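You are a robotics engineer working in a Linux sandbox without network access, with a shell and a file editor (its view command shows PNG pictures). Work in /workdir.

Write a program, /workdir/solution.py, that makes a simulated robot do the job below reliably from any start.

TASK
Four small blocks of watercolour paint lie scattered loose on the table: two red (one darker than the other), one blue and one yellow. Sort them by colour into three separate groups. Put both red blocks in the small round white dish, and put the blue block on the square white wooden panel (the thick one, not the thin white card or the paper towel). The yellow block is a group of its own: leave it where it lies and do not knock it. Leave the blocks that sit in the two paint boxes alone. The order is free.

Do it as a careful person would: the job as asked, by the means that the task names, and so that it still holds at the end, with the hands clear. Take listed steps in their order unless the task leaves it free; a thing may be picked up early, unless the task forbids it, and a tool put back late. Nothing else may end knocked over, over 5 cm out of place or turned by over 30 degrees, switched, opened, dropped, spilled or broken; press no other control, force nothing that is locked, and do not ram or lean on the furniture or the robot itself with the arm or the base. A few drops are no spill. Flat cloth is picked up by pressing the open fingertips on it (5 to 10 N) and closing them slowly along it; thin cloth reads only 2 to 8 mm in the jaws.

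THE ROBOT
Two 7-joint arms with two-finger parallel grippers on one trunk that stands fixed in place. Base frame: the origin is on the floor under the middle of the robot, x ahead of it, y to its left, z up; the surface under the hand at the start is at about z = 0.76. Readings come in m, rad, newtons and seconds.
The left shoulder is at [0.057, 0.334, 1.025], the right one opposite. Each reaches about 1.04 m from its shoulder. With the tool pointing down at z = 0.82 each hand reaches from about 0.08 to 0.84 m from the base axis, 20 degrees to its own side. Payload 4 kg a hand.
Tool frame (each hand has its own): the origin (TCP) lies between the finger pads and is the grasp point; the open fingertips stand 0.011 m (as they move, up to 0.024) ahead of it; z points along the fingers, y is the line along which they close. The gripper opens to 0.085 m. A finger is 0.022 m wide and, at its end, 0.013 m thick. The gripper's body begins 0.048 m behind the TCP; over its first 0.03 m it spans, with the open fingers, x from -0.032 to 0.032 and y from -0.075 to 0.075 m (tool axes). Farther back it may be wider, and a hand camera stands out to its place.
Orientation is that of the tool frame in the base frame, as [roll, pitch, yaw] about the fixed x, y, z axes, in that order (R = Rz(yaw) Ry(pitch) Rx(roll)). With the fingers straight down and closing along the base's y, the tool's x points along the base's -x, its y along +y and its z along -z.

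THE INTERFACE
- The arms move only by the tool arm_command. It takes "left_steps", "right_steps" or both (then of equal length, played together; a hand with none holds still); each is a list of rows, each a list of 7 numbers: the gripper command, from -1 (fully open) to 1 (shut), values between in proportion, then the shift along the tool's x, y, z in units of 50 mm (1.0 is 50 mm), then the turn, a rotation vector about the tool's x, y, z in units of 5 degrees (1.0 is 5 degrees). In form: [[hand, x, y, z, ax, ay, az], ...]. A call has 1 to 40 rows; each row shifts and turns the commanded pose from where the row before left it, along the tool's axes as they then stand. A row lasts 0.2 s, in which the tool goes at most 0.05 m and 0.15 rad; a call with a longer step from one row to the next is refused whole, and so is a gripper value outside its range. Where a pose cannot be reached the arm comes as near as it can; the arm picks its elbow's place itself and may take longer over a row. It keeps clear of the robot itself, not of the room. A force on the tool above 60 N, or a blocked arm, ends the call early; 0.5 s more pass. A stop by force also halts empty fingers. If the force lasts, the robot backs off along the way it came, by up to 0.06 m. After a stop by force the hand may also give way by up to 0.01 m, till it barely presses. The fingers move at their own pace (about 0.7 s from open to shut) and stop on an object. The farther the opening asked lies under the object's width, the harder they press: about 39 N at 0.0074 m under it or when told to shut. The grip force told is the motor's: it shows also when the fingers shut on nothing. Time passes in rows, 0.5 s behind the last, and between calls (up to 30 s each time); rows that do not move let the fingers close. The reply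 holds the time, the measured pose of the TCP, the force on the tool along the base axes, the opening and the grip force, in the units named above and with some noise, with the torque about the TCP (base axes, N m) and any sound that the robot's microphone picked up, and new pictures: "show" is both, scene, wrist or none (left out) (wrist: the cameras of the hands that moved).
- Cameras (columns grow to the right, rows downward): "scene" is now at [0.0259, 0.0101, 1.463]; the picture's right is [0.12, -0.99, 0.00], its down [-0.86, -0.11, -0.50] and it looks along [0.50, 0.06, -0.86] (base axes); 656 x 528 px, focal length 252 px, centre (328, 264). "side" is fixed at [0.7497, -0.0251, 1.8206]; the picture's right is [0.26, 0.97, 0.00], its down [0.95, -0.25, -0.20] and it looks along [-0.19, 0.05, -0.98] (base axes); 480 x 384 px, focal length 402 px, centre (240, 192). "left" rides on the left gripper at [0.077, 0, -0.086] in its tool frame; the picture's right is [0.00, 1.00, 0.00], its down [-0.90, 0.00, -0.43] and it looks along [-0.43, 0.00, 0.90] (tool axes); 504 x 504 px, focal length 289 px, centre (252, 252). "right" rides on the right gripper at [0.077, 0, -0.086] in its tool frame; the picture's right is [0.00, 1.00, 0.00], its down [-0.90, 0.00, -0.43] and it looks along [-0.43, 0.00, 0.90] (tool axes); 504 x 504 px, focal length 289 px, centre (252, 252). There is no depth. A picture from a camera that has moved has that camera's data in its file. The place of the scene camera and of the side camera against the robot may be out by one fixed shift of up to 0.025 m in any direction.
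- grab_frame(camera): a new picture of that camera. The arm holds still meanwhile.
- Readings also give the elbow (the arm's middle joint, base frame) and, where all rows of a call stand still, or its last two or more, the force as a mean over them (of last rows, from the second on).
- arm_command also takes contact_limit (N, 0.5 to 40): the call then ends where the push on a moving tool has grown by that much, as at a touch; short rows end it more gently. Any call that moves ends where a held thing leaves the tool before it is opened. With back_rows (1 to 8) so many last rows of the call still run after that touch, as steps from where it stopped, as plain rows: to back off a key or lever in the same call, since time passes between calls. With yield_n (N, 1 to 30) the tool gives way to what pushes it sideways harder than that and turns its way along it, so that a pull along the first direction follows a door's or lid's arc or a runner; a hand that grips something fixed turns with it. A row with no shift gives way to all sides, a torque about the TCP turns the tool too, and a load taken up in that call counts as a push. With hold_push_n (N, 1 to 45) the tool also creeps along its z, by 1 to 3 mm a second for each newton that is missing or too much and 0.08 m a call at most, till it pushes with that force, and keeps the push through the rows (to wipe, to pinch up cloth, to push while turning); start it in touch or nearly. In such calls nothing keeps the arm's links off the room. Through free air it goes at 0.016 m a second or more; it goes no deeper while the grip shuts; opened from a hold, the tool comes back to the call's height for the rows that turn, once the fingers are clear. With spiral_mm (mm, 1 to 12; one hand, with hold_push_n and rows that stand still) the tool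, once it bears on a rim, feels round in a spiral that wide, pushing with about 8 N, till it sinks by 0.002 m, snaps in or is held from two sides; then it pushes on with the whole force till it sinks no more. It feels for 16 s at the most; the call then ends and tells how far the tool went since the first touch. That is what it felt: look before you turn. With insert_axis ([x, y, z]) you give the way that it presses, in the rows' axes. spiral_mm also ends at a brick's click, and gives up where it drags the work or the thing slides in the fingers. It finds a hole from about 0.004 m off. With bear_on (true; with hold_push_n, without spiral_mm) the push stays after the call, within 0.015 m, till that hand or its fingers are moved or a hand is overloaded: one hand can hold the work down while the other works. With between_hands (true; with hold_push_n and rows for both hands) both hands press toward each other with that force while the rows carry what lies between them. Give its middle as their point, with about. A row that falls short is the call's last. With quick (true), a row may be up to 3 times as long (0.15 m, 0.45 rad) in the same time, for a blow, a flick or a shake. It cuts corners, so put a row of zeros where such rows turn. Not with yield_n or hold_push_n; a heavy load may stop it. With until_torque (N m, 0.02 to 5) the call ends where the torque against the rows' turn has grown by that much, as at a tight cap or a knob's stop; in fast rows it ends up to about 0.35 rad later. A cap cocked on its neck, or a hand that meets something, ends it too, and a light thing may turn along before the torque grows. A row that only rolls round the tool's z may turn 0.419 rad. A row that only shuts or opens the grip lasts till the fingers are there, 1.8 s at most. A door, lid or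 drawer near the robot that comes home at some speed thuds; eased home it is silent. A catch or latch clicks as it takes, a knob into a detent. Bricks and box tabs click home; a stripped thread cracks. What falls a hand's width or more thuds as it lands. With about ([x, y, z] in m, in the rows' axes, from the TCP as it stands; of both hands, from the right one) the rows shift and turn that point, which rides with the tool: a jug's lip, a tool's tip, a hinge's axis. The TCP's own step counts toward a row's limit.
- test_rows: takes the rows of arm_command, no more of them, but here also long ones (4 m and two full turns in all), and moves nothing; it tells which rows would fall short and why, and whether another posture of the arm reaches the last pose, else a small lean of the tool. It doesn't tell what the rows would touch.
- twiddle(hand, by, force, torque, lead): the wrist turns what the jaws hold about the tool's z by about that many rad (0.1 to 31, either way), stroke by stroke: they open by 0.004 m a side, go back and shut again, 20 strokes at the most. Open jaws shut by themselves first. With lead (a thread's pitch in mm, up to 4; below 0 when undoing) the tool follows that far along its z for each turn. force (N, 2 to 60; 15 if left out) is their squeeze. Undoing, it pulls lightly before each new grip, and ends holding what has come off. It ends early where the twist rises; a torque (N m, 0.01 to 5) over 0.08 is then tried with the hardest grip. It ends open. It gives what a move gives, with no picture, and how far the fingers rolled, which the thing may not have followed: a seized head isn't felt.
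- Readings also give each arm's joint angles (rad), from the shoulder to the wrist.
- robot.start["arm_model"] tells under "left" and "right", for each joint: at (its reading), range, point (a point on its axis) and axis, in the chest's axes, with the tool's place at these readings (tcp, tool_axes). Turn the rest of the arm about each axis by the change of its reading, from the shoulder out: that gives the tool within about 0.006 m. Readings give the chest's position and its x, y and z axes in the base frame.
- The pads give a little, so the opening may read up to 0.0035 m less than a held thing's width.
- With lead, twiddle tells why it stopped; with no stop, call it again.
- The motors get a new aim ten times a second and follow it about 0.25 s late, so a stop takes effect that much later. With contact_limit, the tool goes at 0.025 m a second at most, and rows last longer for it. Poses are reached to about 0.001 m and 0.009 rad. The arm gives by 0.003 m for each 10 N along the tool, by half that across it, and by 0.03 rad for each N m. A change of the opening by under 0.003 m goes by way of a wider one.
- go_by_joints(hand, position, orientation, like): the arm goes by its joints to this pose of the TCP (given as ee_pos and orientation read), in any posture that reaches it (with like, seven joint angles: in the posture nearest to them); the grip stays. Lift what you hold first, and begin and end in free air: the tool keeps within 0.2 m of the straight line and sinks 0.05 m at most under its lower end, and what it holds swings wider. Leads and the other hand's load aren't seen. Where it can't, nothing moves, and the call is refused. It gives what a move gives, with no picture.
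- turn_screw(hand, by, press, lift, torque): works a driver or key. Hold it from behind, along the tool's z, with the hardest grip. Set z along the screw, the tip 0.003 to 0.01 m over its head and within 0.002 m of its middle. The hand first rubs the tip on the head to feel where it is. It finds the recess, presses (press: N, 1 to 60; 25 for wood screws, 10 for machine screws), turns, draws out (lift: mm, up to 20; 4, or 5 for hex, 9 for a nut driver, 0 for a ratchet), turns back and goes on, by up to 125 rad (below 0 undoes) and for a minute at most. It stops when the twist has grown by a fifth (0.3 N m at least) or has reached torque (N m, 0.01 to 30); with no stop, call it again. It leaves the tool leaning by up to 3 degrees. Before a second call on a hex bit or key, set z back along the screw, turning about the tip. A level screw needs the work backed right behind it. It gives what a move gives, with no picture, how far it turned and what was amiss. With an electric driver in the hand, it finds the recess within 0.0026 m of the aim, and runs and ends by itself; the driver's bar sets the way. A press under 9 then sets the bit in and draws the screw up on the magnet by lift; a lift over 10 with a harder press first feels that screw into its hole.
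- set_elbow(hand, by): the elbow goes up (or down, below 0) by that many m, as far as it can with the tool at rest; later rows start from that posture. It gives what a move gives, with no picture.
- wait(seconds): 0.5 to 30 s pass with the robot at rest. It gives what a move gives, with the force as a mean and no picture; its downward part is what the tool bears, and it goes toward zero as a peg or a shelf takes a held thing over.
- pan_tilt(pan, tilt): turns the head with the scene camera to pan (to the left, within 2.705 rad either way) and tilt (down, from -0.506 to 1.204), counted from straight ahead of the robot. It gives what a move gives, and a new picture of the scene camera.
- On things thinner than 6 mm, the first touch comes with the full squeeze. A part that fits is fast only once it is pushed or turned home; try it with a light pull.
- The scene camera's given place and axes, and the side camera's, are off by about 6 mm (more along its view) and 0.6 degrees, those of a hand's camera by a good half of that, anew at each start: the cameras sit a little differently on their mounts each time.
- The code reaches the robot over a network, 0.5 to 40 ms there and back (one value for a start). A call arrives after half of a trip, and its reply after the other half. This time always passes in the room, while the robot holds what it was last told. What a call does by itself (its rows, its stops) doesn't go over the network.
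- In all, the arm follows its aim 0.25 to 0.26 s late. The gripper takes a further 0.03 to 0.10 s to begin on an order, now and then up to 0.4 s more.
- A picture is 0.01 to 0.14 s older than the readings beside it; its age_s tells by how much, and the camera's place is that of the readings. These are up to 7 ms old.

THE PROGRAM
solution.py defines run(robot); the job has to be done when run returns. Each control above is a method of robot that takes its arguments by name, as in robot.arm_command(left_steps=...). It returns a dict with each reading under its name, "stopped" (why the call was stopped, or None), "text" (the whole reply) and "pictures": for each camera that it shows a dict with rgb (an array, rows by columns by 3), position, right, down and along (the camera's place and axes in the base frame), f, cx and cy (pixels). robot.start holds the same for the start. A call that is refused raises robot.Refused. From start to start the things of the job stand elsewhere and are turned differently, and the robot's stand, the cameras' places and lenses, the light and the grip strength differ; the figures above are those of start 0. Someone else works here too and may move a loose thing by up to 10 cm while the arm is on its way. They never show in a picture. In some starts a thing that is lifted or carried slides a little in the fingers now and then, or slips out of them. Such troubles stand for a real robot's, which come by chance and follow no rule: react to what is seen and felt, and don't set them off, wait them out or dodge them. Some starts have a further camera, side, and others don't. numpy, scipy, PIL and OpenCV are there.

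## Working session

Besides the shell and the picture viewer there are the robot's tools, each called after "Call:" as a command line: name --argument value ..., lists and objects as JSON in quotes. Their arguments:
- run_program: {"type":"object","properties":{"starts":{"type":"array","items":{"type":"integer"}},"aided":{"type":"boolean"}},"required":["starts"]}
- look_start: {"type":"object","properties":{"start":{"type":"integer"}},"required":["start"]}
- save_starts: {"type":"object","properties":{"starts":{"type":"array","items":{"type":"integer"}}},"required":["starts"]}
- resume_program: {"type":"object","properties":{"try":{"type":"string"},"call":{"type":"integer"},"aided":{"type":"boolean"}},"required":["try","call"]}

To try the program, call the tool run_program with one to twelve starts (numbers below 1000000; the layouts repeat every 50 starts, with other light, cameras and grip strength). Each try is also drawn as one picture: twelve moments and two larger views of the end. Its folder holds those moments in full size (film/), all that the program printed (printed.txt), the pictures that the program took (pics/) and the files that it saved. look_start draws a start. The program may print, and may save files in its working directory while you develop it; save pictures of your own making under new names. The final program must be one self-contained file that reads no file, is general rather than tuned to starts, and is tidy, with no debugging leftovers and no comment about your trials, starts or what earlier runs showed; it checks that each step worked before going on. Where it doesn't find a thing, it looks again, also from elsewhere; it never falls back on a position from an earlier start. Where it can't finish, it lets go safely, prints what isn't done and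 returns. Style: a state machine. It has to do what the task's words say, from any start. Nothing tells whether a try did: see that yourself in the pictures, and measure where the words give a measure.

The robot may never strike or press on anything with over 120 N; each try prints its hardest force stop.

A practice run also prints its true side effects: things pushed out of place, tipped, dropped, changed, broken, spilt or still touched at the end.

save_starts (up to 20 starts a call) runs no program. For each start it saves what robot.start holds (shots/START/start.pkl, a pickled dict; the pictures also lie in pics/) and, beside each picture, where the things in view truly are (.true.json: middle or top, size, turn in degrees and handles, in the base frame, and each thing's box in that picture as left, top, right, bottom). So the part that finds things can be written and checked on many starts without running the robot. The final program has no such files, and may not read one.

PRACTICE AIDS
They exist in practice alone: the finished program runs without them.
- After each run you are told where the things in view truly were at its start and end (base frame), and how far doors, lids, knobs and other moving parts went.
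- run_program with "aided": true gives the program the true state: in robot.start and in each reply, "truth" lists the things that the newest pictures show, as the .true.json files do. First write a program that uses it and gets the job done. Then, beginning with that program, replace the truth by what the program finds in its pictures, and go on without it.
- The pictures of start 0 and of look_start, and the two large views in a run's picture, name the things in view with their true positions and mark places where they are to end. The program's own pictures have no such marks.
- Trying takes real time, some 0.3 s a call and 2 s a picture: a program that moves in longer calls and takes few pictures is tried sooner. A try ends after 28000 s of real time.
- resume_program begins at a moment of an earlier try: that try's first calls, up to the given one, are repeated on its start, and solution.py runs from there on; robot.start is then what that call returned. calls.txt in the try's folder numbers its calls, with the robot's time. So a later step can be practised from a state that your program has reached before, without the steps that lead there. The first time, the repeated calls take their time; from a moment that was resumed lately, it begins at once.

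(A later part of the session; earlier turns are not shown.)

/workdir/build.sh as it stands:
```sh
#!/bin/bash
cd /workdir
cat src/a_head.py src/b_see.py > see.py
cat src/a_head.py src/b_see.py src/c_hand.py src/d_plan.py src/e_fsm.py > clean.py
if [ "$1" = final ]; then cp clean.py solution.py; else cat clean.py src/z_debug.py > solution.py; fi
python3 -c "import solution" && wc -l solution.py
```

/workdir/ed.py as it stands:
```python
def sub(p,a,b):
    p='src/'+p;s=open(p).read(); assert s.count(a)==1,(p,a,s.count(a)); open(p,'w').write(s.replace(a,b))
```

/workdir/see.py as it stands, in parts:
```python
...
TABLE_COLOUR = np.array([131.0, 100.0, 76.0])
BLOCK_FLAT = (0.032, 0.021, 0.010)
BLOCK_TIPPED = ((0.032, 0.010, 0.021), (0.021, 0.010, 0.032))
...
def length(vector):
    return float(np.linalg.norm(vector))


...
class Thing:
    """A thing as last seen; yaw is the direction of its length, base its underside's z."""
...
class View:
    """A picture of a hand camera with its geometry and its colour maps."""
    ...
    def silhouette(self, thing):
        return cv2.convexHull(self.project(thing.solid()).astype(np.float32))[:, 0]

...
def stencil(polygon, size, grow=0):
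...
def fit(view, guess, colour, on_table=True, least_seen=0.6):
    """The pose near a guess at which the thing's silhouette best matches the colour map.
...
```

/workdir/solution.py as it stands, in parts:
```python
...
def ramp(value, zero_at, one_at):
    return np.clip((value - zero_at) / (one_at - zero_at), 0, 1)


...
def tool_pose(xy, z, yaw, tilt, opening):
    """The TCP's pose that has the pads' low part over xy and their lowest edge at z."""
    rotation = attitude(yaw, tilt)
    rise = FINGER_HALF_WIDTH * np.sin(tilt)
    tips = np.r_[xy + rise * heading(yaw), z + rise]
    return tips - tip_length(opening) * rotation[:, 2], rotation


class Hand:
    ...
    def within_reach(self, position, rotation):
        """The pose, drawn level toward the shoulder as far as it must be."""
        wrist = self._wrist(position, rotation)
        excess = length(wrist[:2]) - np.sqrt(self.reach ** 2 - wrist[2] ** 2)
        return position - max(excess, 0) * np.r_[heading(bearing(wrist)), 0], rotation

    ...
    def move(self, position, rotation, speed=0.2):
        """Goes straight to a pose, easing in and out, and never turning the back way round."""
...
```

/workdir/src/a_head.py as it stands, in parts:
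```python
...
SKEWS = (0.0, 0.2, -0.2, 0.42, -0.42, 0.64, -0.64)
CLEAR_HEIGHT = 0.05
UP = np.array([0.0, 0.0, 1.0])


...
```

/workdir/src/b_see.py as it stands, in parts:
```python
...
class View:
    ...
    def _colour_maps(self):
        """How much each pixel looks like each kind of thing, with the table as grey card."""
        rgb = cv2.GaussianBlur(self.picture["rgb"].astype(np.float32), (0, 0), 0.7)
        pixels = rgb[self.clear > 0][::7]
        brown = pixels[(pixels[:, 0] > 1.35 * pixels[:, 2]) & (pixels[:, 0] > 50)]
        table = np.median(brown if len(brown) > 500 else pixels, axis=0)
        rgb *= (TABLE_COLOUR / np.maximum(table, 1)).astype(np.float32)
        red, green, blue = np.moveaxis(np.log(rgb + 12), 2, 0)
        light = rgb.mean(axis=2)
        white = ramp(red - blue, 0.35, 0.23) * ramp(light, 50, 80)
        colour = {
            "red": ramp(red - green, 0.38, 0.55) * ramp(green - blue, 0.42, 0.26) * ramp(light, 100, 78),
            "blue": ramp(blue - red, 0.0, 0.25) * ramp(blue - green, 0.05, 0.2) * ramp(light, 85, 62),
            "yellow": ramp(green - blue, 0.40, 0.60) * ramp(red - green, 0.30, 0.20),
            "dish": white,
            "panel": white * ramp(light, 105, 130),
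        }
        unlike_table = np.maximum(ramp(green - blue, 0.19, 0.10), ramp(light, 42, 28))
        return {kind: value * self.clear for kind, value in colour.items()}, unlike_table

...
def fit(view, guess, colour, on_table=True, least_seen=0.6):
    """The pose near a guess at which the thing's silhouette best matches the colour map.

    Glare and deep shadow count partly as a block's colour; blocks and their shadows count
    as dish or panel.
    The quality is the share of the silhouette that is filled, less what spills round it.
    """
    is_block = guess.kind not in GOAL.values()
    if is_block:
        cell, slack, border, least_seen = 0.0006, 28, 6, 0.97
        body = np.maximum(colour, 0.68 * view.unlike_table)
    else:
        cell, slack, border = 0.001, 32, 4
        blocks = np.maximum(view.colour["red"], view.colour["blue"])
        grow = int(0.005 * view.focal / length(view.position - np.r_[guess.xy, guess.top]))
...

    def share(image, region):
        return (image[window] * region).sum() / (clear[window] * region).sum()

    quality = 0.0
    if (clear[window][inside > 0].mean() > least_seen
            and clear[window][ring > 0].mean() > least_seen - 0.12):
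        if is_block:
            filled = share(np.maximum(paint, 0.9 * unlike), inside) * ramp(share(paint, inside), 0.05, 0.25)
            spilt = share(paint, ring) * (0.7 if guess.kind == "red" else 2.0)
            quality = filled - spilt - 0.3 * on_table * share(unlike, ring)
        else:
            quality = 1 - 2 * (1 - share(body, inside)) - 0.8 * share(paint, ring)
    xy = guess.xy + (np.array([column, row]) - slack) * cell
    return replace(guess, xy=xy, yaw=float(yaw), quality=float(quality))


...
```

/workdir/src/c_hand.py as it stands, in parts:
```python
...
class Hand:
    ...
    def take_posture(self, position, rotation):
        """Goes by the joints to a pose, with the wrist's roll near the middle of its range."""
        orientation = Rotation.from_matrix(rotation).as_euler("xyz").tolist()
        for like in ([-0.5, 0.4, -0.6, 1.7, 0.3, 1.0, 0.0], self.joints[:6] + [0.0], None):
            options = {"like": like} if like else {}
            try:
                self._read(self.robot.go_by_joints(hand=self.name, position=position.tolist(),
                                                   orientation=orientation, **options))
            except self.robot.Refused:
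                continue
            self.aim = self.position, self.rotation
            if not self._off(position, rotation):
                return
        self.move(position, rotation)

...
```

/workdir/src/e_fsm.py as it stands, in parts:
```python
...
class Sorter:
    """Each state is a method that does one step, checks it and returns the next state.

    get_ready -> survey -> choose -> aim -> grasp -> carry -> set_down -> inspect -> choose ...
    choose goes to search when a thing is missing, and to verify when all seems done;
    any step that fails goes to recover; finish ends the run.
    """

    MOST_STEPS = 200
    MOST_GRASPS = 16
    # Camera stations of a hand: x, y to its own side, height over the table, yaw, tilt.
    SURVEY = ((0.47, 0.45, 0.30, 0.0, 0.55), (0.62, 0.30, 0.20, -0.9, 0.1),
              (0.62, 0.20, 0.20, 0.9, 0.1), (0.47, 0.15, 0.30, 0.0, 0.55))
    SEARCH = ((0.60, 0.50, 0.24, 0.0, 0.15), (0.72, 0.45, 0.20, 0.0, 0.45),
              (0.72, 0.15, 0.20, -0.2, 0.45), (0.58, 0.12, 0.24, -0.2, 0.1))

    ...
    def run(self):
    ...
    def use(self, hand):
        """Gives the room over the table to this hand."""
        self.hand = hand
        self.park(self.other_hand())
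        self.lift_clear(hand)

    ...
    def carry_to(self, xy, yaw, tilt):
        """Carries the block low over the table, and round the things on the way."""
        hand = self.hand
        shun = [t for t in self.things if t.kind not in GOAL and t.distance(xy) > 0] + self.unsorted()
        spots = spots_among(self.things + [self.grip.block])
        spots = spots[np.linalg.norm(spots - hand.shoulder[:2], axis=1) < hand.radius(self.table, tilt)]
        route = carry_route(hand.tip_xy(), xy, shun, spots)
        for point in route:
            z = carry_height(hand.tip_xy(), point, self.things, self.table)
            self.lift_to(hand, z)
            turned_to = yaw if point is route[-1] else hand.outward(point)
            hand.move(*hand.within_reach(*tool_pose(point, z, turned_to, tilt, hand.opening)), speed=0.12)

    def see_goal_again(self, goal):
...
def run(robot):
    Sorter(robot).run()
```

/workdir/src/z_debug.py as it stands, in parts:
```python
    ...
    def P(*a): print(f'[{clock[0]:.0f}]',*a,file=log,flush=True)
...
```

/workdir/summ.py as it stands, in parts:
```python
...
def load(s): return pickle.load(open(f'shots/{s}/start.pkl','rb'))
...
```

```bash
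cd /workdir; grep -v 'force on the tool' runs/012_start119/log.txt | cut -c1-150 | sed -n '12,62p'; python3 - <<'E'
import pickle,glob,numpy as np
for d in sorted(glob.glob('runs/00[678]_*')+glob.glob('runs/01*')):
    try: S=pickle.load(open(d+'/shots.pkl','rb'))
    except Exception: continue
    last={}
    for i,s in enumerate(S):
        for k in ('mixing','white','lemon'):
            t=s['truth'].get(k)
            if t:
                c=np.array(t['centre'][:2])
                if k in last and np.linalg.norm(c-last[k])>0.015: print(d,i,s['tag'],k,last[k],c)
                last[k]=c
E
```

```text
[43] aim 
[71]    view 8 r red 0.561 -0.145 92 q0.94 | red 0.641 -0.057 98 q0.93
[74]    view 9 r red 0.561 -0.145 92 q0.94 | red 0.641 -0.057 98 q0.92
[74] grasp right red xy [ 0.561 -0.145] yaw 92 tilt 0.0 span 0.021 open 0.039 cost 0.13
[83]    feel True tip 0.2 w 39.7 at [ 0.5629 -0.1457] j [0.098, 0.883, -0.447, 1.501, 0.459, 0.866, 0.897]
[86]    shut 21.3 tip 1.3
[87] carry 
[91]    INJECT blind
[91] put_back 
[98]    feel True tip 1.5 w 21.3 at [ 0.5607 -0.1454] j [0.106, 0.873, -0.433, 1.504, 0.438, 0.866, 0.911]
[102] choose 
[102] search 
[106]    view 10 r panel 0.606 -0.408 0 q0.91 | red 0.560 -0.144 92 q0.94 | red 0.641 -0.057 98 q0.91 | yellow 0.627 -0.228 124 q0.81
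[111]    view 11 r red 0.560 -0.145 94 q0.94 | yellow 0.627 -0.228 120 q0.80
[118]    view 12 r red 0.560 -0.145 92 q0.95 | red 0.641 -0.057 98 q0.90
[123]    view 13 r panel 0.608 -0.402 0 q0.94 | red 0.561 -0.144 92 q0.91 | yellow 0.628 -0.226 124 q0.71
[132]    view 14 r panel 0.606 -0.405 0 q0.92 | red 0.560 -0.144 92 q0.90 | yellow 0.627 -0.227 120 q0.78
[138]    view 15 r panel 0.607 -0.405 0 q0.93 | red 0.560 -0.144 90 q0.89 | yellow 0.627 -0.227 118 q0.75
[143]    view 16 r dish 0.628 0.062 0 q0.99 | panel 0.607 -0.404 0 q0.88 | red 0.561 -0.144 92 q0.96 | red 0.641 -0.057 100 q0.88 | blue 0.728 0.188 1
[143] choose 
[143] aim 
[153]    view 17 r red 0.560 -0.145 92 q0.95 | red 0.641 -0.057 98 q0.92 | yellow 0.625 -0.225 118 q0.74
[157]    view 18 r red 0.560 -0.145 92 q0.95 | red 0.641 -0.057 98 q0.92
[157] grasp right red xy [ 0.56  -0.145] yaw 92 tilt 0.0 span 0.021 open 0.039 cost 0.12
[168]    feel True tip 0.2 w 39.8 at [ 0.5595 -0.1447] j [0.363, 0.82, 0.016, 1.522, -0.012, 0.799, 1.264]
[170]    shut 21.1 tip 2.6
[171] carry 
[176]    INJECT drop dish [0.615 0.023] 0.038
[177]    FAIL StepFailed('injected drop')
[177] recover 
[178]    shut 0.0 tip 37.6
[181] choose 
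[181] search 
[183]    view 19 r dish 0.618 0.143 0 q1.00 | red 0.555 -0.006 34 q0.92 | red 0.641 -0.057 98 q0.89
[183] choose 
[183] aim 
[194]    view 20 l red 0.556 -0.005 34 q0.93 | red 0.643 -0.057 98 q0.91
[199]    view 21 l red 0.556 -0.005 34 q0.92 | red 0.642 -0.057 100 q0.91
[199] grasp left red xy [ 0.556 -0.005] yaw 34 tilt 0.0 span 0.021 open 0.039 cost 0.14
[210]    feel True tip 0.4 w 39.4 at [ 0.5574 -0.0046] j [0.679, 0.949, 0.176, 1.229, -0.166, 0.983, -1.072]
[212]    shut 21.4 tip 1.1
[213] carry 
[213]    INJECT moved dish [-0.031 -0.054]
[221]    view 23 l dish 0.619 0.143 0 q0.98
[221]    again dish was [0.5866 0.0886] now [0.619 0.143] 0.98 true [0.619, 0.144] tip 90
[221] carry 
[224]    again dish was [0.619 0.143] now [0.622 0.143] 0.86 true [0.619, 0.144] tip 37
[224] set_down xy [0.617 0.132] yaw -24 tilt 0.0
[229]    feel False tip 19.8 w 21.4 at [0.6146 0.1324] j [0.295, 0.897, -0.084, 1.265, 0.075, 0.981, 0.028]
[233] inspect 
[235]    view 25 l dish 0.619 0.140 0 q0.96 | red 0.613 0.130 154 q0.96 | blue 0.729 0.188 158 q0.94
runs/012_start119 19 search mixing [0.629 0.063] [0.619 0.144]
```

```bash
cd /workdir; python3 - <<'E'
from ed import sub
sub('e_fsm.py','''    choose goes to search when a thing is missing, and to verify when all seems done;
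    any step that fails goes to recover; finish ends the run.
''','''    choose goes to search when a thing is missing, and to verify when all seems done;
    carry goes to relay when the other hand must take over, and to put_back when the goal is
    gone; any step that fails goes to recover; finish ends the run.
''')
sub('b_see.py','''    as dish or panel.
    The quality is the share of the silhouette that is filled, less what spills round it.
''','''    as dish or panel. The quality is the share of the silhouette that is filled, less what
    spills round it.
''')
sub('a_head.py','''CLEAR_HEIGHT = 0.05
''','''CLEAR_HEIGHT = 0.05
EASY_POSTURE = [-0.5, 0.4, -0.6, 1.7, 0.3, 1.0, 0.0]
''')
sub('c_hand.py','''([-0.5, 0.4, -0.6, 1.7, 0.3, 1.0, 0.0], self.joints''','''(EASY_POSTURE, self.joints''')
E
./build.sh final; awk 'length>104{print FILENAME": "FNR": "length}' solution.py; python3 -m pyflakes solution.py 2>&1 | head; grep -n -i -E 'open\(|pickle|truth|trial|start [0-9]' solution.py; tail -c 300 src/d_plan.py | cat -A | tail -4; grep -n -B3 -- '# ------' solution.py
```

```text
1151 solution.py
solution.py: 155: 105
solution.py: 254: 108
solution.py: 903: 106
python3.13: No module named pyflakes
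    """The fingertips' z for a straight carry: low, so that a slip is harmless, but over all things."""$
    way = np.linspace(start, end, 50)$
    tops = [thing.top for thing in things if thing.distance(way).min() < 0.035]$
    return max([table + 0.013] + tops) + 0.009$
64-    return np.clip((value - zero_at) / (one_at - zero_at), 0, 1)
65-
66-
67:# ---------------------------------------------------------------- seeing
--
353-    return unpack(values)
354-
355-
356:# ---------------------------------------------------------------- moving
--
535-        return view
536-
537-
538:# ---------------------------------------------------------------- planning
--
728-    way = np.linspace(start, end, 50)
729-    tops = [thing.top for thing in things if thing.distance(way).min() < 0.035]
730-    return max([table + 0.013] + tops) + 0.009
731:# ---------------------------------------------------------------- the state machine
```

```bash
cd /workdir; printf '\n\n' >> src/d_plan.py; python3 - <<'E'
from ed import sub
sub('b_see.py','''            "red": ramp(red - green, 0.38, 0.55) * ramp(green - blue, 0.42, 0.26) * ramp(light, 100, 78),
''','''            "red": (ramp(red - green, 0.38, 0.55) * ramp(green - blue, 0.42, 0.26)
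                    * ramp(light, 100, 78)),
''')
sub('b_see.py','''            filled = share(np.maximum(paint, 0.9 * unlike), inside) * ramp(share(paint, inside), 0.05, 0.25)
''','''            filled = share(np.maximum(paint, 0.9 * unlike), inside)
            filled *= ramp(share(paint, inside), 0.05, 0.25)
''')
sub('e_fsm.py','''            hand.move(*hand.within_reach(*tool_pose(point, z, turned_to, tilt, hand.opening)), speed=0.12)
''','''            pose = tool_pose(point, z, turned_to, tilt, hand.opening)
            hand.move(*hand.within_reach(*pose), speed=0.12)
''')
E
./build.sh final; awk 'length>104{print FILENAME": "FNR": "length}' solution.py; md5sum solution.py
```

```text
1156 solution.py
198ecdbc0c064f1ae9df5fdfb9d1e22b  solution.py
```

Call:
run_program --starts '[30,31,32,33,34,35,36,37,38,39]'

```text
start 30: the program ran to its end; ended at 217 s after 121 calls; force stops 0; side effects: none; picture: runs/015_start30/film.png
truly, at the start (base frame, m): crimson paint pan middle [0.566, 0.069, 0.765], turned -85.0 degrees; mixing dish middle [0.689, 0.284, 0.775], turned -168.0 degrees; scarlet paint pan middle [0.6, -0.289, 0.765], turned -159.0 degrees; cobalt blue paint pan middle [0.648, -0.124, 0.765], turned 4.0 degrees; white painting panel middle [0.664, -0.405, 0.765], turned -142.0 degrees; lemon yellow paint pan middle [0.786, -0.354, 0.765], turned -59.0 degrees
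truly, at the end (base frame, m): crimson paint pan middle [0.69, 0.268, 0.772], turned -101.0 degrees; mixing dish middle [0.69, 0.28, 0.775], turned -170.0 degrees; scarlet paint pan middle [0.69, 0.292, 0.772], turned -99.0 degrees; cobalt blue paint pan middle [0.664, -0.405, 0.774], turned -97.0 degrees; white painting panel middle [0.664, -0.405, 0.765], turned -142.0 degrees; lemon yellow paint pan middle [0.786, -0.354, 0.765], turned -59.0 degrees
truly, parts that move: dryer filter lid turns from 0 (shut) to 110 (open) degrees: -0 at the start, -0 to -0 on the way, -0 at the end; ink pad lid turns from 0 (shut) to 125 (open) degrees: -0 at the start, -0 to -0 on the way, -0 at the end
Done: both red blocks are in the dish and the blue block is on the panel.

start 31: the program ran to its end; ended at 208 s after 117 calls; force stops 0; side effects: none; picture: runs/015_start31/film.png
truly, at the start (base frame, m): crimson paint pan middle [0.567, -0.074, 0.765], turned 142.0 degrees; mixing dish middle [0.686, 0.184, 0.775], turned -87.0 degrees; scarlet paint pan middle [0.668, -0.079, 0.765], turned -128.0 degrees; cobalt blue paint pan middle [0.595, 0.1, 0.765], turned -64.0 degrees; white painting panel middle [0.664, -0.353, 0.765], turned 83.0 degrees; lemon yellow paint pan middle [0.618, -0.269, 0.765], turned 78.0 degrees; pencil middle [0.85, 0.28, 0.764], turned -78.0 degrees; wide wash brush middle [0.85, 0.08, 0.765], turned 78.0 degrees
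truly, at the end (base frame, m): crimson paint pan middle [0.687, 0.17, 0.772], turned -104.0 degrees; mixing dish middle [0.688, 0.182, 0.775], turned -88.0 degrees; scarlet paint pan middle [0.692, 0.195, 0.772], turned -105.0 degrees; cobalt blue paint pan middle [0.664, -0.353, 0.774], turned -92.0 degrees; white painting panel middle [0.664, -0.353, 0.765], turned 83.0 degrees; lemon yellow paint pan middle [0.618, -0.269, 0.765], turned 78.0 degrees
Done: both red blocks are in the dish and the blue block is on the panel.

start 32: the program ran to its end; ended at 288 s after 154 calls; force stops 0; side effects: none; picture: runs/015_start32/film.png
truly, at the start (base frame, m): crimson paint pan middle [0.61, -0.286, 0.765], turned 22.0 degrees; mixing dish middle [0.622, 0.26, 0.775], turned 7.0 degrees; scarlet paint pan middle [0.742, -0.138, 0.765], turned 16.0 degrees; cobalt blue paint pan middle [0.744, 0.099, 0.765], turned 74.0 degrees; white painting panel middle [0.665, -0.423, 0.765], turned 168.0 degrees; lemon yellow paint pan middle [0.757, -0.288, 0.765], turned 54.0 degrees
truly, at the end (base frame, m): crimson paint pan middle [0.629, 0.252, 0.772], turned 142.0 degrees; mixing dish middle [0.623, 0.259, 0.775], turned 7.0 degrees; scarlet paint pan middle [0.612, 0.267, 0.772], turned 143.0 degrees; cobalt blue paint pan middle [0.664, -0.424, 0.774], turned -8.0 degrees; white painting panel middle [0.665, -0.423, 0.765], turned 168.0 degrees; lemon yellow paint pan middle [0.757, -0.288, 0.765], turned 54.0 degrees
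truly, parts that move: dryer filter lid turns from 0 (shut) to 110 (open) degrees: -0 at the start, -0 to -0 on the way, -0 at the end; ink pad lid turns from 0 (shut) to 125 (open) degrees: -0 at the start, -0 to -0 on the way, -0 at the end
grasp: the fingers did not shut on the red block
Done: both red blocks are in the dish and the blue block is on the panel.

start 33: the program ran to its end; ended at 245 s after 136 calls; force stops 0; side effects: none; picture: runs/015_start33/film.png
truly, at the start (base frame, m): crimson paint pan middle [0.554, 0.172, 0.765], turned 102.0 degrees; mixing dish middle [0.658, 0.483, 0.775], turned 158.0 degrees; scarlet paint pan middle [0.516, -0.124, 0.765], turned -91.0 degrees; cobalt blue paint pan middle [0.704, 0.288, 0.765], turned -140.0 degrees; white painting panel middle [0.655, -0.024, 0.765], turned 150.0 degrees; lemon yellow paint pan middle [0.711, 0.203, 0.765], turned 60.0 degrees; pencil middle [0.85, 0.33, 0.764], turned -78.0 degrees; eraser middle [0.85, 0.5, 0.766], turned -60.0 degrees; pen middle [0.9, 0.32, 0.765], turned -85.0 degrees
truly, at the end (base frame, m): crimson paint pan middle [0.664, 0.469, 0.772], turned 103.0 degrees; mixing dish middle [0.66, 0.481, 0.775], turned 158.0 degrees; scarlet paint pan middle [0.661, 0.493, 0.772], turned -75.0 degrees; cobalt blue paint pan middle [0.655, -0.024, 0.774], turned -121.0 degrees; white painting panel middle [0.655, -0.024, 0.765], turned 150.0 degrees; lemon yellow paint pan middle [0.711, 0.203, 0.765], turned 60.0 degrees
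truly, parts that move: dryer filter lid turns from 0 (shut) to 110 (open) degrees: -0 at the start, -0 to -0 on the way, -0 at the end; ink pad lid turns from 0 (shut) to 125 (open) degrees: -0 at the start, -0 to -0 on the way, -0 at the end
grasp: the fingers did not shut on the blue block
Done: both red blocks are in the dish and the blue block is on the panel.

start 34: the program ran to its end; ended at 217 s after 120 calls; force stops 0; side effects: none; picture: runs/015_start34/film.png
truly, at the start (base frame, m): crimson paint pan middle [0.526, -0.001, 0.765], turned 153.0 degrees; mixing dish middle [0.666, 0.183, 0.775], turned 91.0 degrees; scarlet paint pan middle [0.535, -0.276, 0.765], turned 119.0 degrees; cobalt blue paint pan middle [0.517, -0.213, 0.765], turned -128.0 degrees; white painting panel middle [0.659, -0.592, 0.765], turned -161.0 degrees; lemon yellow paint pan middle [0.743, -0.438, 0.765], turned 5.0 degrees; wide wash brush middle [0.85, 0.08, 0.765], turned 78.0 degrees; pencil middle [0.85, 0.28, 0.764], turned -78.0 degrees; dryer heat switch middle [0.902, -0.395, 0.801], slid to 0.016 (shut 0.0, open 0.016)
truly, at the end (base frame, m): crimson paint pan middle [0.667, 0.198, 0.772], turned -99.0 degrees; mixing dish middle [0.666, 0.184, 0.775], turned 91.0 degrees; scarlet paint pan middle [0.665, 0.175, 0.772], turned 81.0 degrees; cobalt blue paint pan middle [0.661, -0.593, 0.774], turned -114.0 degrees; white painting panel middle [0.659, -0.592, 0.765], turned -161.0 degrees; lemon yellow paint pan middle [0.743, -0.438, 0.765], turned 5.0 degrees
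truly, parts that move: dryer heat switch slides from 0 (shut) to 16 (open) mm: 16 at the start, 16 to 16 on the way, 16 at the end; ink pad lid turns from 0 (shut) to 125 (open) degrees: -0 at the start, -0 to -0 on the way, -0 at the end; dryer filter lid turns from 0 (shut) to 110 (open) degrees: -0 at the start, -0 to -0 on the way, -0 at the end
Done: both red blocks are in the dish and the blue block is on the panel.

start 35: the program ran to its end; ended at 216 s after 117 calls; force stops 0; side effects: none; picture: runs/015_start35/film.png
truly, at the start (base frame, m): crimson paint pan middle [0.687, 0.317, 0.765], turned -120.0 degrees; mixing dish middle [0.719, 0.463, 0.775], turned -80.0 degrees; scarlet paint pan middle [0.695, -0.143, 0.765], turned 21.0 degrees; cobalt blue paint pan middle [0.556, 0.165, 0.765], turned 51.0 degrees; white painting panel middle [0.556, -0.223, 0.765], turned -128.0 degrees; lemon yellow paint pan middle [0.622, 0.1, 0.765], turned -32.0 degrees; pencil middle [0.85, 0.33, 0.764], turned -78.0 degrees; wide wash brush middle [0.85, 0.13, 0.765], turned 78.0 degrees; pen middle [0.9, 0.32, 0.765], turned -85.0 degrees; eraser middle [0.85, 0.5, 0.766], turned -60.0 degrees
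truly, at the end (base frame, m): crimson paint pan middle [0.724, 0.452, 0.772], turned -83.0 degrees; mixing dish middle [0.72, 0.463, 0.775], turned -83.0 degrees; scarlet paint pan middle [0.717, 0.476, 0.772], turned 102.0 degrees; cobalt blue paint pan middle [0.558, -0.223, 0.774], turned 102.0 degrees; white painting panel middle [0.556, -0.223, 0.765], turned -128.0 degrees; lemon yellow paint pan middle [0.622, 0.1, 0.765], turned -32.0 degrees
truly, parts that move: dryer filter lid turns from 0 (shut) to 110 (open) degrees: -0 at the start, -0 to -0 on the way, -0 at the end; ink pad lid turns from 0 (shut) to 125 (open) degrees: -0 at the start, -0 to -0 on the way, -0 at the end
Done: both red blocks are in the dish and the blue block is on the panel.

start 36: the program ran to its end; ended at 235 s after 133 calls; force stops 0; side effects: none; picture: runs/015_start36/film.png
truly, at the start (base frame, m): crimson paint pan middle [0.58, -0.074, 0.765], turned 148.0 degrees; mixing dish middle [0.677, -0.036, 0.775], turned 20.0 degrees; scarlet paint pan middle [0.723, -0.379, 0.765], turned 37.0 degrees; cobalt blue paint pan middle [0.534, -0.006, 0.765], turned -33.0 degrees; white painting panel middle [0.626, -0.316, 0.765], turned 80.0 degrees; lemon yellow paint pan middle [0.737, -0.116, 0.765], turned -89.0 degrees
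truly, at the end (base frame, m): crimson paint pan middle [0.682, -0.046, 0.772], turned 116.0 degrees; mixing dish middle [0.678, -0.037, 0.775], turned 19.0 degrees; scarlet paint pan middle [0.674, -0.025, 0.772], turned 113.0 degrees; cobalt blue paint pan middle [0.628, -0.316, 0.774], turned -88.0 degrees; white painting panel middle [0.626, -0.316, 0.765], turned 80.0 degrees; lemon yellow paint pan middle [0.737, -0.116, 0.765], turned -89.0 degrees
truly, parts that move: ink pad lid turns from 0 (shut) to 125 (open) degrees: -0 at the start, -0 to -0 on the way, -0 at the end; dryer filter lid turns from 0 (shut) to 110 (open) degrees: -0 at the start, -0 to -0 on the way, -0 at the end; dryer heat switch slides from 0 (shut) to 16 (open) mm: 16 at the start, 16 to 16 on the way, 16 at the end
grasp: the fingers did not shut on the blue block
Done: both red blocks are in the dish and the blue block is on the panel.

start 37: the program ran to its end; ended at 217 s after 119 calls; force stops 0; side effects: none; picture: runs/015_start37/film.png
truly, at the start (base frame, m): crimson paint pan middle [0.569, -0.088, 0.765], turned 32.0 degrees; mixing dish middle [0.738, 0.332, 0.775], turned 51.0 degrees; scarlet paint pan middle [0.771, 0.06, 0.765], turned -66.0 degrees; cobalt blue paint pan middle [0.694, 0.127, 0.765], turned -25.0 degrees; white painting panel middle [0.706, -0.312, 0.765], turned 159.0 degrees; lemon yellow paint pan middle [0.624, -0.179, 0.765], turned 47.0 degrees
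truly, at the end (base frame, m): crimson paint pan middle [0.74, 0.318, 0.772], turned 90.0 degrees; mixing dish middle [0.738, 0.331, 0.775], turned 50.0 degrees; scarlet paint pan middle [0.739, 0.341, 0.772], turned -90.0 degrees; cobalt blue paint pan middle [0.708, -0.311, 0.774], turned -88.0 degrees; white painting panel middle [0.706, -0.312, 0.765], turned 159.0 degrees; lemon yellow paint pan middle [0.624, -0.179, 0.765], turned 47.0 degrees
Done: both red blocks are in the dish and the blue block is on the panel.

start 38: the program ran to its end; ended at 215 s after 116 calls; force stops 0; side effects: none; picture: runs/015_start38/film.png
truly, at the start (base frame, m): crimson paint pan middle [0.61, -0.144, 0.765], turned 80.0 degrees; mixing dish middle [0.586, 0.103, 0.775], turned -93.0 degrees; scarlet paint pan middle [0.612, -0.191, 0.765], turned -54.0 degrees; cobalt blue paint pan middle [0.707, 0.215, 0.765], turned 112.0 degrees; white painting panel middle [0.683, -0.486, 0.765], turned 96.0 degrees; lemon yellow paint pan middle [0.54, -0.262, 0.765], turned 63.0 degrees; wide wash brush middle [0.85, 0.13, 0.765], turned 78.0 degrees; dryer heat switch middle [0.903, -0.345, 0.801], slid to 0.016 (shut 0.0, open 0.016)
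truly, at the end (base frame, m): crimson paint pan middle [0.583, 0.098, 0.772], turned 38.0 degrees; mixing dish middle [0.591, 0.106, 0.775], turned -91.0 degrees; scarlet paint pan middle [0.602, 0.113, 0.772], turned -140.0 degrees; cobalt blue paint pan middle [0.683, -0.487, 0.774], turned 76.0 degrees; white painting panel middle [0.683, -0.486, 0.765], turned 96.0 degrees; lemon yellow paint pan middle [0.54, -0.262, 0.765], turned 63.0 degrees
truly, parts that move: dryer heat switch slides from 0 (shut) to 16 (open) mm: 16 at the start, 16 to 16 on the way, 16 at the end; dryer filter lid turns from 0 (shut) to 110 (open) degrees: -0 at the start, -0 to -0 on the way, -0 at the end; ink pad lid turns from 0 (shut) to 125 (open) degrees: -0 at the start, -0 to -0 on the way, -0 at the end
Done: both red blocks are in the dish and the blue block is on the panel.

start 39: the program ran to its end; ended at 249 s after 144 calls; force stops 0; side effects: none; picture: runs/015_start39/film.png
truly, at the start (base frame, m): crimson paint pan middle [0.757, -0.063, 0.765], turned 163.0 degrees; mixing dish middle [0.793, 0.116, 0.775], turned 130.0 degrees; scarlet paint pan middle [0.844, -0.308, 0.765], turned 30.0 degrees; cobalt blue paint pan middle [0.615, -0.293, 0.765], turned -65.0 degrees; white painting panel middle [0.679, -0.528, 0.765], turned -14.0 degrees; lemon yellow paint pan middle [0.651, -0.202, 0.765], turned 33.0 degrees
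truly, at the end (base frame, m): crimson paint pan middle [0.784, 0.117, 0.772], turned 161.0 degrees; mixing dish middle [0.796, 0.114, 0.775], turned 133.0 degrees; scarlet paint pan middle [0.81, 0.11, 0.775], turned 71.0 degrees; cobalt blue paint pan middle [0.682, -0.528, 0.774], turned -108.0 degrees; white painting panel middle [0.679, -0.528, 0.765], turned -14.0 degrees; lemon yellow paint pan middle [0.651, -0.202, 0.765], turned 33.0 degrees
truly, parts that move: dryer filter lid turns from 0 (shut) to 110 (open) degrees: -0 at the start, -0 to -0 on the way, -0 at the end; dryer heat switch slides from 0 (shut) to 16 (open) mm: 16 at the start, 16 to 16 on the way, 16 at the end
Done: both red blocks are in the dish and the blue block is on the panel.
```

View /workdir/runs/015_start39/film.png

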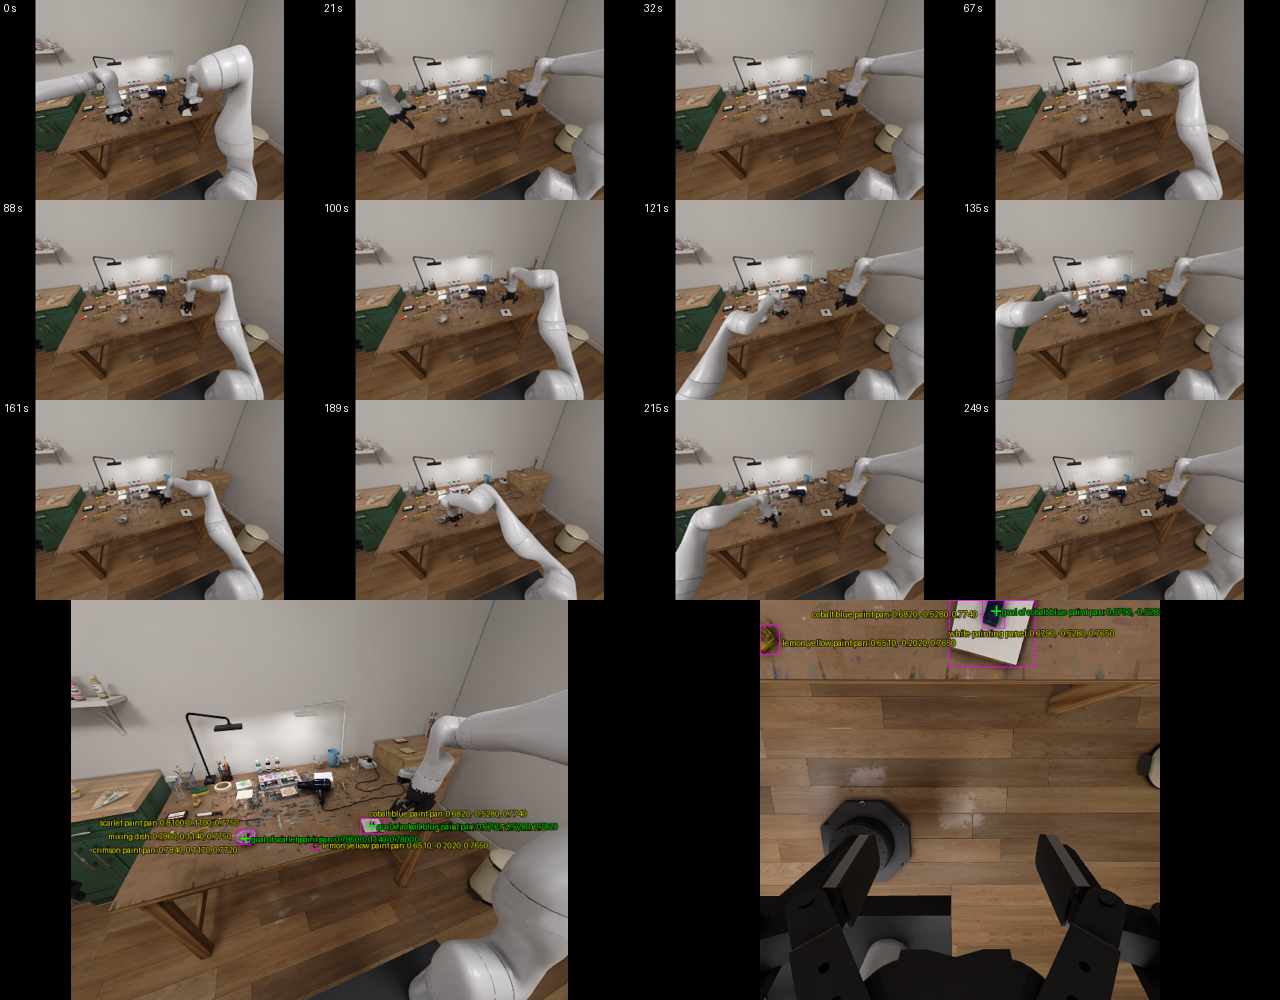

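```bash
cd /workdir; cp solution.py good_v1.py; ls runs/015_start39 runs/015_start39/pics | head -70; cat runs/015_start39/printed.txt
```

```text
runs/015_start39:
calls.txt
film
film.png
pics
printed.txt
solution.py

runs/015_start39/pics:
000_left.json
000_left.png
000_right.json
000_right.png
000_scene.json
000_scene.png
000_side.json
000_side.png
007_left.json
007_left.png
011_left.json
011_left.png
015_left.json
015_left.png
018_left.json
018_left.png
023_right.json
023_right.png
027_right.json
027_right.png
031_right.json
031_right.png
034_right.json
034_right.png
038_right.json
038_right.png
041_right.json
041_right.png
055_right.json
055_right.png
066_right.json
066_right.png
071_left.json
071_left.png
076_left.json
076_left.png
090_left.json
090_left.png
101_left.json
101_left.png
106_right.json
106_right.png
109_right.json
109_right.png
122_right.json
122_right.png
134_right.json
134_right.png
139_left.json
139_left.png
142_left.json
142_left.png
154_left.json
154_left.png
163_left.json
163_left.png
166_left.json
166_left.png
171_right.json
171_right.png
Done: both red blocks are in the dish and the blue block is on the panel.
```

```bash
cd /workdir; python3 - <<'E'
import cv2,numpy as np
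ims=[cv2.imread(f'runs/015_start39/pics/{n}.png') for n in ('154_left','163_left','166_left')]
cv2.imwrite('pics/d39.png',np.hstack([cv2.resize(i[80:360,110:390],(500,500),interpolation=cv2.INTER_CUBIC) for i in ims]))
E
```

```text
(no output)
```

View /workdir/pics/d39.png

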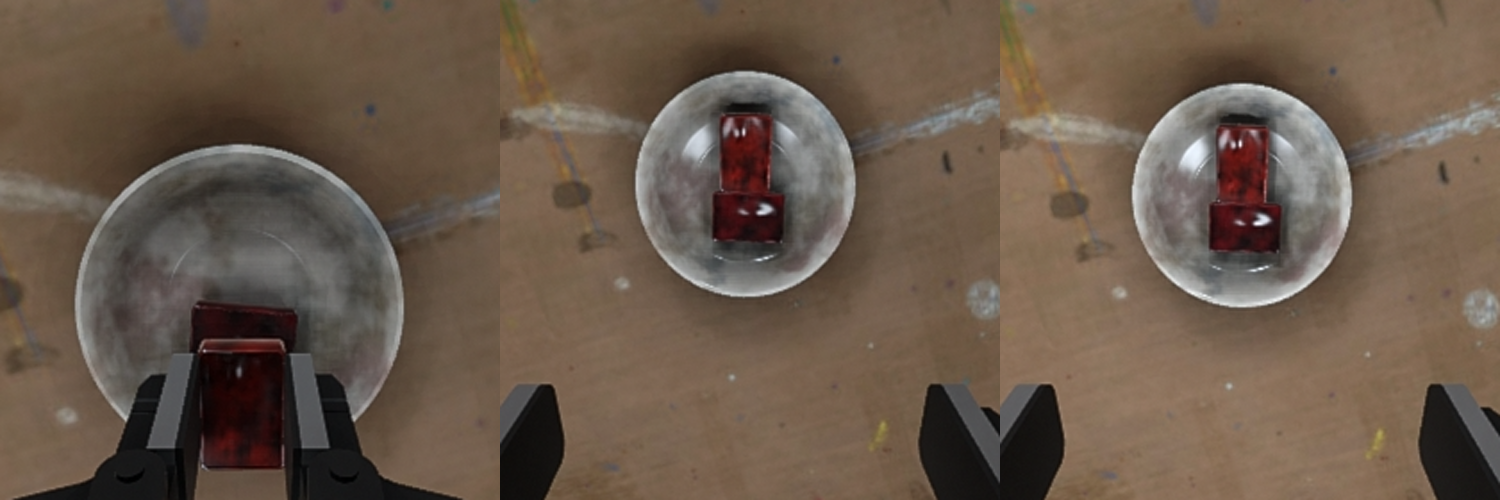

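```bash
cd /workdir; cat > t14.py <<'E'
import pickle,glob,sys,numpy as np,cv2
from multiprocessing import Pool
from see import *
def one(d):
    try: S=pickle.load(open(d+'/shots.pkl','rb'))
    except Exception: return []
    out=[]
    for i,s in enumerate(S):
        if s['width']<0.08 or s['tag'] not in('aim','inspect','verify'): continue
        v=None
        for k,kind in (('crimson','red'),('scarlet','red'),('cobalt','blue')):
            t=s['truth'].get(k)
            if not t or t['centre'][2]<0.7: continue
            c=np.array(t['centre']); dist=np.linalg.norm(s['pic']['position']-c)
            if np.linalg.norm(s['pose'][0][:2]+ (s['pose'][0][2]-0.76)*s['pose'][1][:2,2]/-s['pose'][1][2,2]-c[:2])>0.045: continue
            v=v or View(s['pic'],s['hand'],s['width'])
            f,tp=t['foot_top_z']; h=tp-f
            sizes=[BLOCK_FLAT,*BLOCK_TIPPED]
            true=0 if not 60<t['tilt']<120 else (1 if h<0.027 else 2)
            base=round(f,3)
            fits=[fit(v,Thing(kind,c[:2],0.,z,base),v.colour[kind],base<0.762) for z in (sizes if t['tilt']>60 else sizes[:1])]
            b=fits[true]
            if b.quality<0.5 or length(b.xy-c[:2])>0.008: continue
            m=cv2.erode(stencil(v.silhouette(b),v.clear.shape),np.ones((5,5),np.uint8))>0
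            rgb=cv2.GaussianBlur(s['pic']['rgb'].astype(np.float32),(0,0),0.7)
            px=rgb[v.clear>0][::7]; br=px[(px[:,0]>1.35*px[:,2])&(px[:,0]>50)]; tab=np.median(br,0)
            p=rgb[m]*TABLE_COLOUR/tab
            out.append(dict(run=d[5:],i=i,k=k,tilt=t['tilt'],true=true,base=base,dist=dist,p=p.astype(np.float32),q=[round(x.quality,2) for x in fits]))
    return out
if __name__=='__main__':
    R=sum(Pool().map(one,sorted(glob.glob('runs/00[6-9]_*')+glob.glob('runs/01[0-4]*'))),[])
    pickle.dump(R,open('t14.pkl','wb')); print(len(R))
E
time python3 t14.py; cat > t15.py <<'E'
import pickle,numpy as np
import matplotlib; matplotlib.use('Agg'); import matplotlib.pyplot as plt
E
python3 -c "import matplotlib" 2>&1
```

```text
1489
Traceback (most recent call last):
  File "<string>", line 1, in <module>
    import matplotlib
ModuleNotFoundError: No module named 'matplotlib'
real	1m49.598s
user	3m15.630s
sys	0m5.830s
```

```bash
cd /workdir; cat > t15.py <<'E'
import pickle,numpy as np,collections
R=pickle.load(open('t14.pkl','rb'))
G=collections.defaultdict(list)
for r in R:
    p=r['p']; o=np.argsort(p.sum(1)); d=p[o[:len(o)*4//10]].mean(0)
    ch=2 if r['k']=='cobalt' else 0
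    st='up' if r['tilt']<45 else 'down' if r['tilt']>135 else ('side','side','end')[r['true']]
    r['f']=[d[ch],d[1],d[2-ch],np.log((d[2]+4)/(d[1]+4)),(d[0]-d[1]),(d[2]-d[1])/(d[0]-d[1])]
    G[r['k'],st,'table' if r['base']<0.762 else 'goal'].append(r)
np.set_printoptions(linewidth=200,suppress=True)
for k in sorted(G):
    F=np.array([r['f'] for r in G[k]]); P=np.percentile(F,[0,2,50,98,100],axis=0).T
    print(k,len(F),'main',P[0].round(0),'G',P[1].round(0),'hue',P[5].round(2))
for k in sorted(G):
    if k[1] in('side','end'): print(k,[(r['q']) for r in G[k]])
print([r['q'] for k in G if k[1]=='down' for r in G[k]][::3])
E
python3 t15.py
```

```text
('cobalt', 'down', 'goal') 8 main [71. 71. 79. 85. 85.] G [31. 31. 37. 44. 44.] hue [-4.72 -4.7  -4.34 -4.16 -4.15]
('cobalt', 'down', 'table') 13 main [63. 63. 75. 82. 83.] G [28. 28. 34. 41. 41.] hue [-5.87 -5.77 -4.75 -4.18 -4.12]
('cobalt', 'end', 'goal') 4 main [72. 72. 74. 76. 76.] G [38. 38. 40. 42. 42.] hue [-6.05 -6.03 -5.5  -5.32 -5.32]
('cobalt', 'end', 'table') 4 main [35. 35. 45. 53. 54.] G [24. 24. 26. 31. 31.] hue [-12.55 -11.57  10.58  18.    18.04]
('cobalt', 'side', 'goal') 9 main [51. 51. 55. 65. 65.] G [26. 26. 31. 34. 34.] hue [-7.52 -7.43 -4.96 -4.46 -4.41]
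('cobalt', 'side', 'table') 13 main [38. 41. 69. 70. 70.] G [22. 23. 33. 35. 35.] hue [-39.71 -32.02  -5.17  -4.87  -4.86]
('cobalt', 'up', 'goal') 179 main [33. 35. 40. 45. 48.] G [16. 17. 20. 23. 24.] hue [-9.78 -7.18 -5.33 -4.46 -4.25]
('cobalt', 'up', 'table') 275 main [30. 33. 41. 49. 52.] G [15. 16. 21. 25. 29.] hue [-9.94 -8.13 -5.72 -4.44 -4.12]
('crimson', 'down', 'goal') 10 main [71. 71. 81. 88. 88.] G [21. 21. 22. 30. 30.] hue [0.02 0.02 0.04 0.06 0.06]
('crimson', 'down', 'table') 16 main [70. 73. 84. 94. 95.] G [20. 20. 24. 34. 35.] hue [0.02 0.02 0.04 0.06 0.07]
('crimson', 'end', 'goal') 1 main [84. 84. 84. 84. 84.] G [32. 32. 32. 32. 32.] hue [0.02 0.02 0.02 0.02 0.02]
('crimson', 'end', 'table') 4 main [29. 30. 45. 64. 64.] G [13. 13. 21. 24. 24.] hue [-0.19 -0.18 -0.04  0.05  0.05]
('crimson', 'side', 'goal') 3 main [62. 62. 62. 64. 64.] G [22. 22. 26. 26. 26.] hue [0.02 0.02 0.02 0.02 0.02]
('crimson', 'side', 'table') 2 main [63. 63. 64. 65. 65.] G [21. 21. 23. 24. 24.] hue [-0.01 -0.01 -0.01 -0.01 -0.01]
('crimson', 'up', 'goal') 151 main [35. 38. 46. 55. 59.] G [ 9. 13. 15. 19. 19.] hue [-0.02  0.    0.03  0.06  0.06]
('crimson', 'up', 'table') 246 main [34. 39. 47. 58. 60.] G [10. 11. 16. 19. 21.] hue [-0.04 -0.01  0.03  0.06  0.07]
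('scarlet', 'down', 'goal') 5 main [110. 110. 110. 121. 122.] G [33. 33. 35. 37. 37.] hue [-0.06 -0.06 -0.05 -0.04 -0.04]
('scarlet', 'down', 'table') 12 main [114. 115. 123. 133. 133.] G [28. 28. 39. 49. 49.] hue [-0.07 -0.07 -0.05 -0.02 -0.02]
('scarlet', 'end', 'goal') 1 main [94. 94. 94. 94. 94.] G [37. 37. 37. 37. 37.] hue [-0.06 -0.06 -0.06 -0.06 -0.06]
('scarlet', 'end', 'table') 3 main [45. 45. 47. 57. 57.] G [15. 15. 16. 18. 19.] hue [-0.14 -0.14 -0.14 -0.13 -0.13]
('scarlet', 'up', 'goal') 222 main [50. 54. 70. 76. 78.] G [13. 14. 18. 22. 25.] hue [-0.07 -0.06 -0.04 -0.03  0.02]
('scarlet', 'up', 'table') 308 main [50. 52. 71. 80. 83.] G [11. 14. 17. 24. 28.] hue [-0.1  -0.08 -0.05 -0.04 -0.03]
('cobalt', 'end', 'goal') [[0.92, 0.92, 0.93], [0.92, 0.92, 0.93], [0.57, 0.92, 0.92], [0.55, 0.92, 0.92]]
('cobalt', 'end', 'table') [[0.68, 0.77, 0.88], [0.61, 0.77, 0.91], [0.49, 0.74, 0.89], [0.55, 0.77, 0.87]]
('cobalt', 'side', 'goal') [[0.93, 0.96, 0.95], [0.93, 0.96, 0.97], [0.92, 0.94, 0.94], [0.93, 0.95, 0.87], [0.93, 0.95, 0.96], [0.93, 0.94, 0.82], [0.93, 0.94, 0.81], [0.93, 0.94, 0.87], [0.93, 0.94, 0.87]]
('cobalt', 'side', 'table') [[0.81, 0.84, 0.64], [0.82, 0.85, 0.62], [0.49, 0.9, 0.68], [0.74, 0.85, 0.73], [0.67, 0.88, 0.74], [0.77, 0.85, 0.73], [0.54, 0.89, 0.77], [0.77, 0.85, 0.73], [0.53, 0.9, 0.79], [0.51, 0.9, 0.7], [0.78, 0.85, 0.73], [0.47, 0.9, 0.82], [0.72, 0.87, 0.73]]
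('crimson', 'end', 'goal') [[0.92, 0.93, 0.94]]
('crimson', 'end', 'table') [[0.78, 0.67, 0.83], [0.79, 0.67, 0.84], [0.78, 0.67, 0.81], [0.8, 0.66, 0.82]]
('crimson', 'side', 'goal') [[0.92, 0.93, 0.94], [0.93, 0.95, 0.94], [0.92, 0.94, 0.95]]
('crimson', 'side', 'table') [[0.55, 0.84, 0.93], [0.54, 0.87, 0.91]]
('scarlet', 'end', 'goal') [[0.91, 0.92, 0.92]]
('scarlet', 'end', 'table') [[0.72, 0.67, 0.81], [0.8, 0.74, 0.83], [0.78, 0.72, 0.82]]
[[0.93, 0.67, 0.81], [0.93, 0.73, 0.78], [0.9, 0.7, 0.77], [0.91, 0.4, 0.48], [0.95, 0.58, 0.41], [0.93, 0.86, 0.88], [0.93, 0.83, 0.88], [0.89, 0.77, 0.84], [0.9, 0.74, 0.86], [0.93, 0.75, 0.87], [0.86, 0.72, 0.83], [0.92, 0.82, 0.88], [0.96, 0.76, 0.88], [0.88, 0.93, 0.93], [0.83, 0.69, 0.84], [0.85, 0.91, 0.83], [0.91, 0.88, 0.91], [0.93, 0.93, 0.93], [0.9, 0.72, 0.84], [0.9, 0.77, 0.81], [0.88, 0.82, 0.86], [0.82, 0.7, 0.82]]
```

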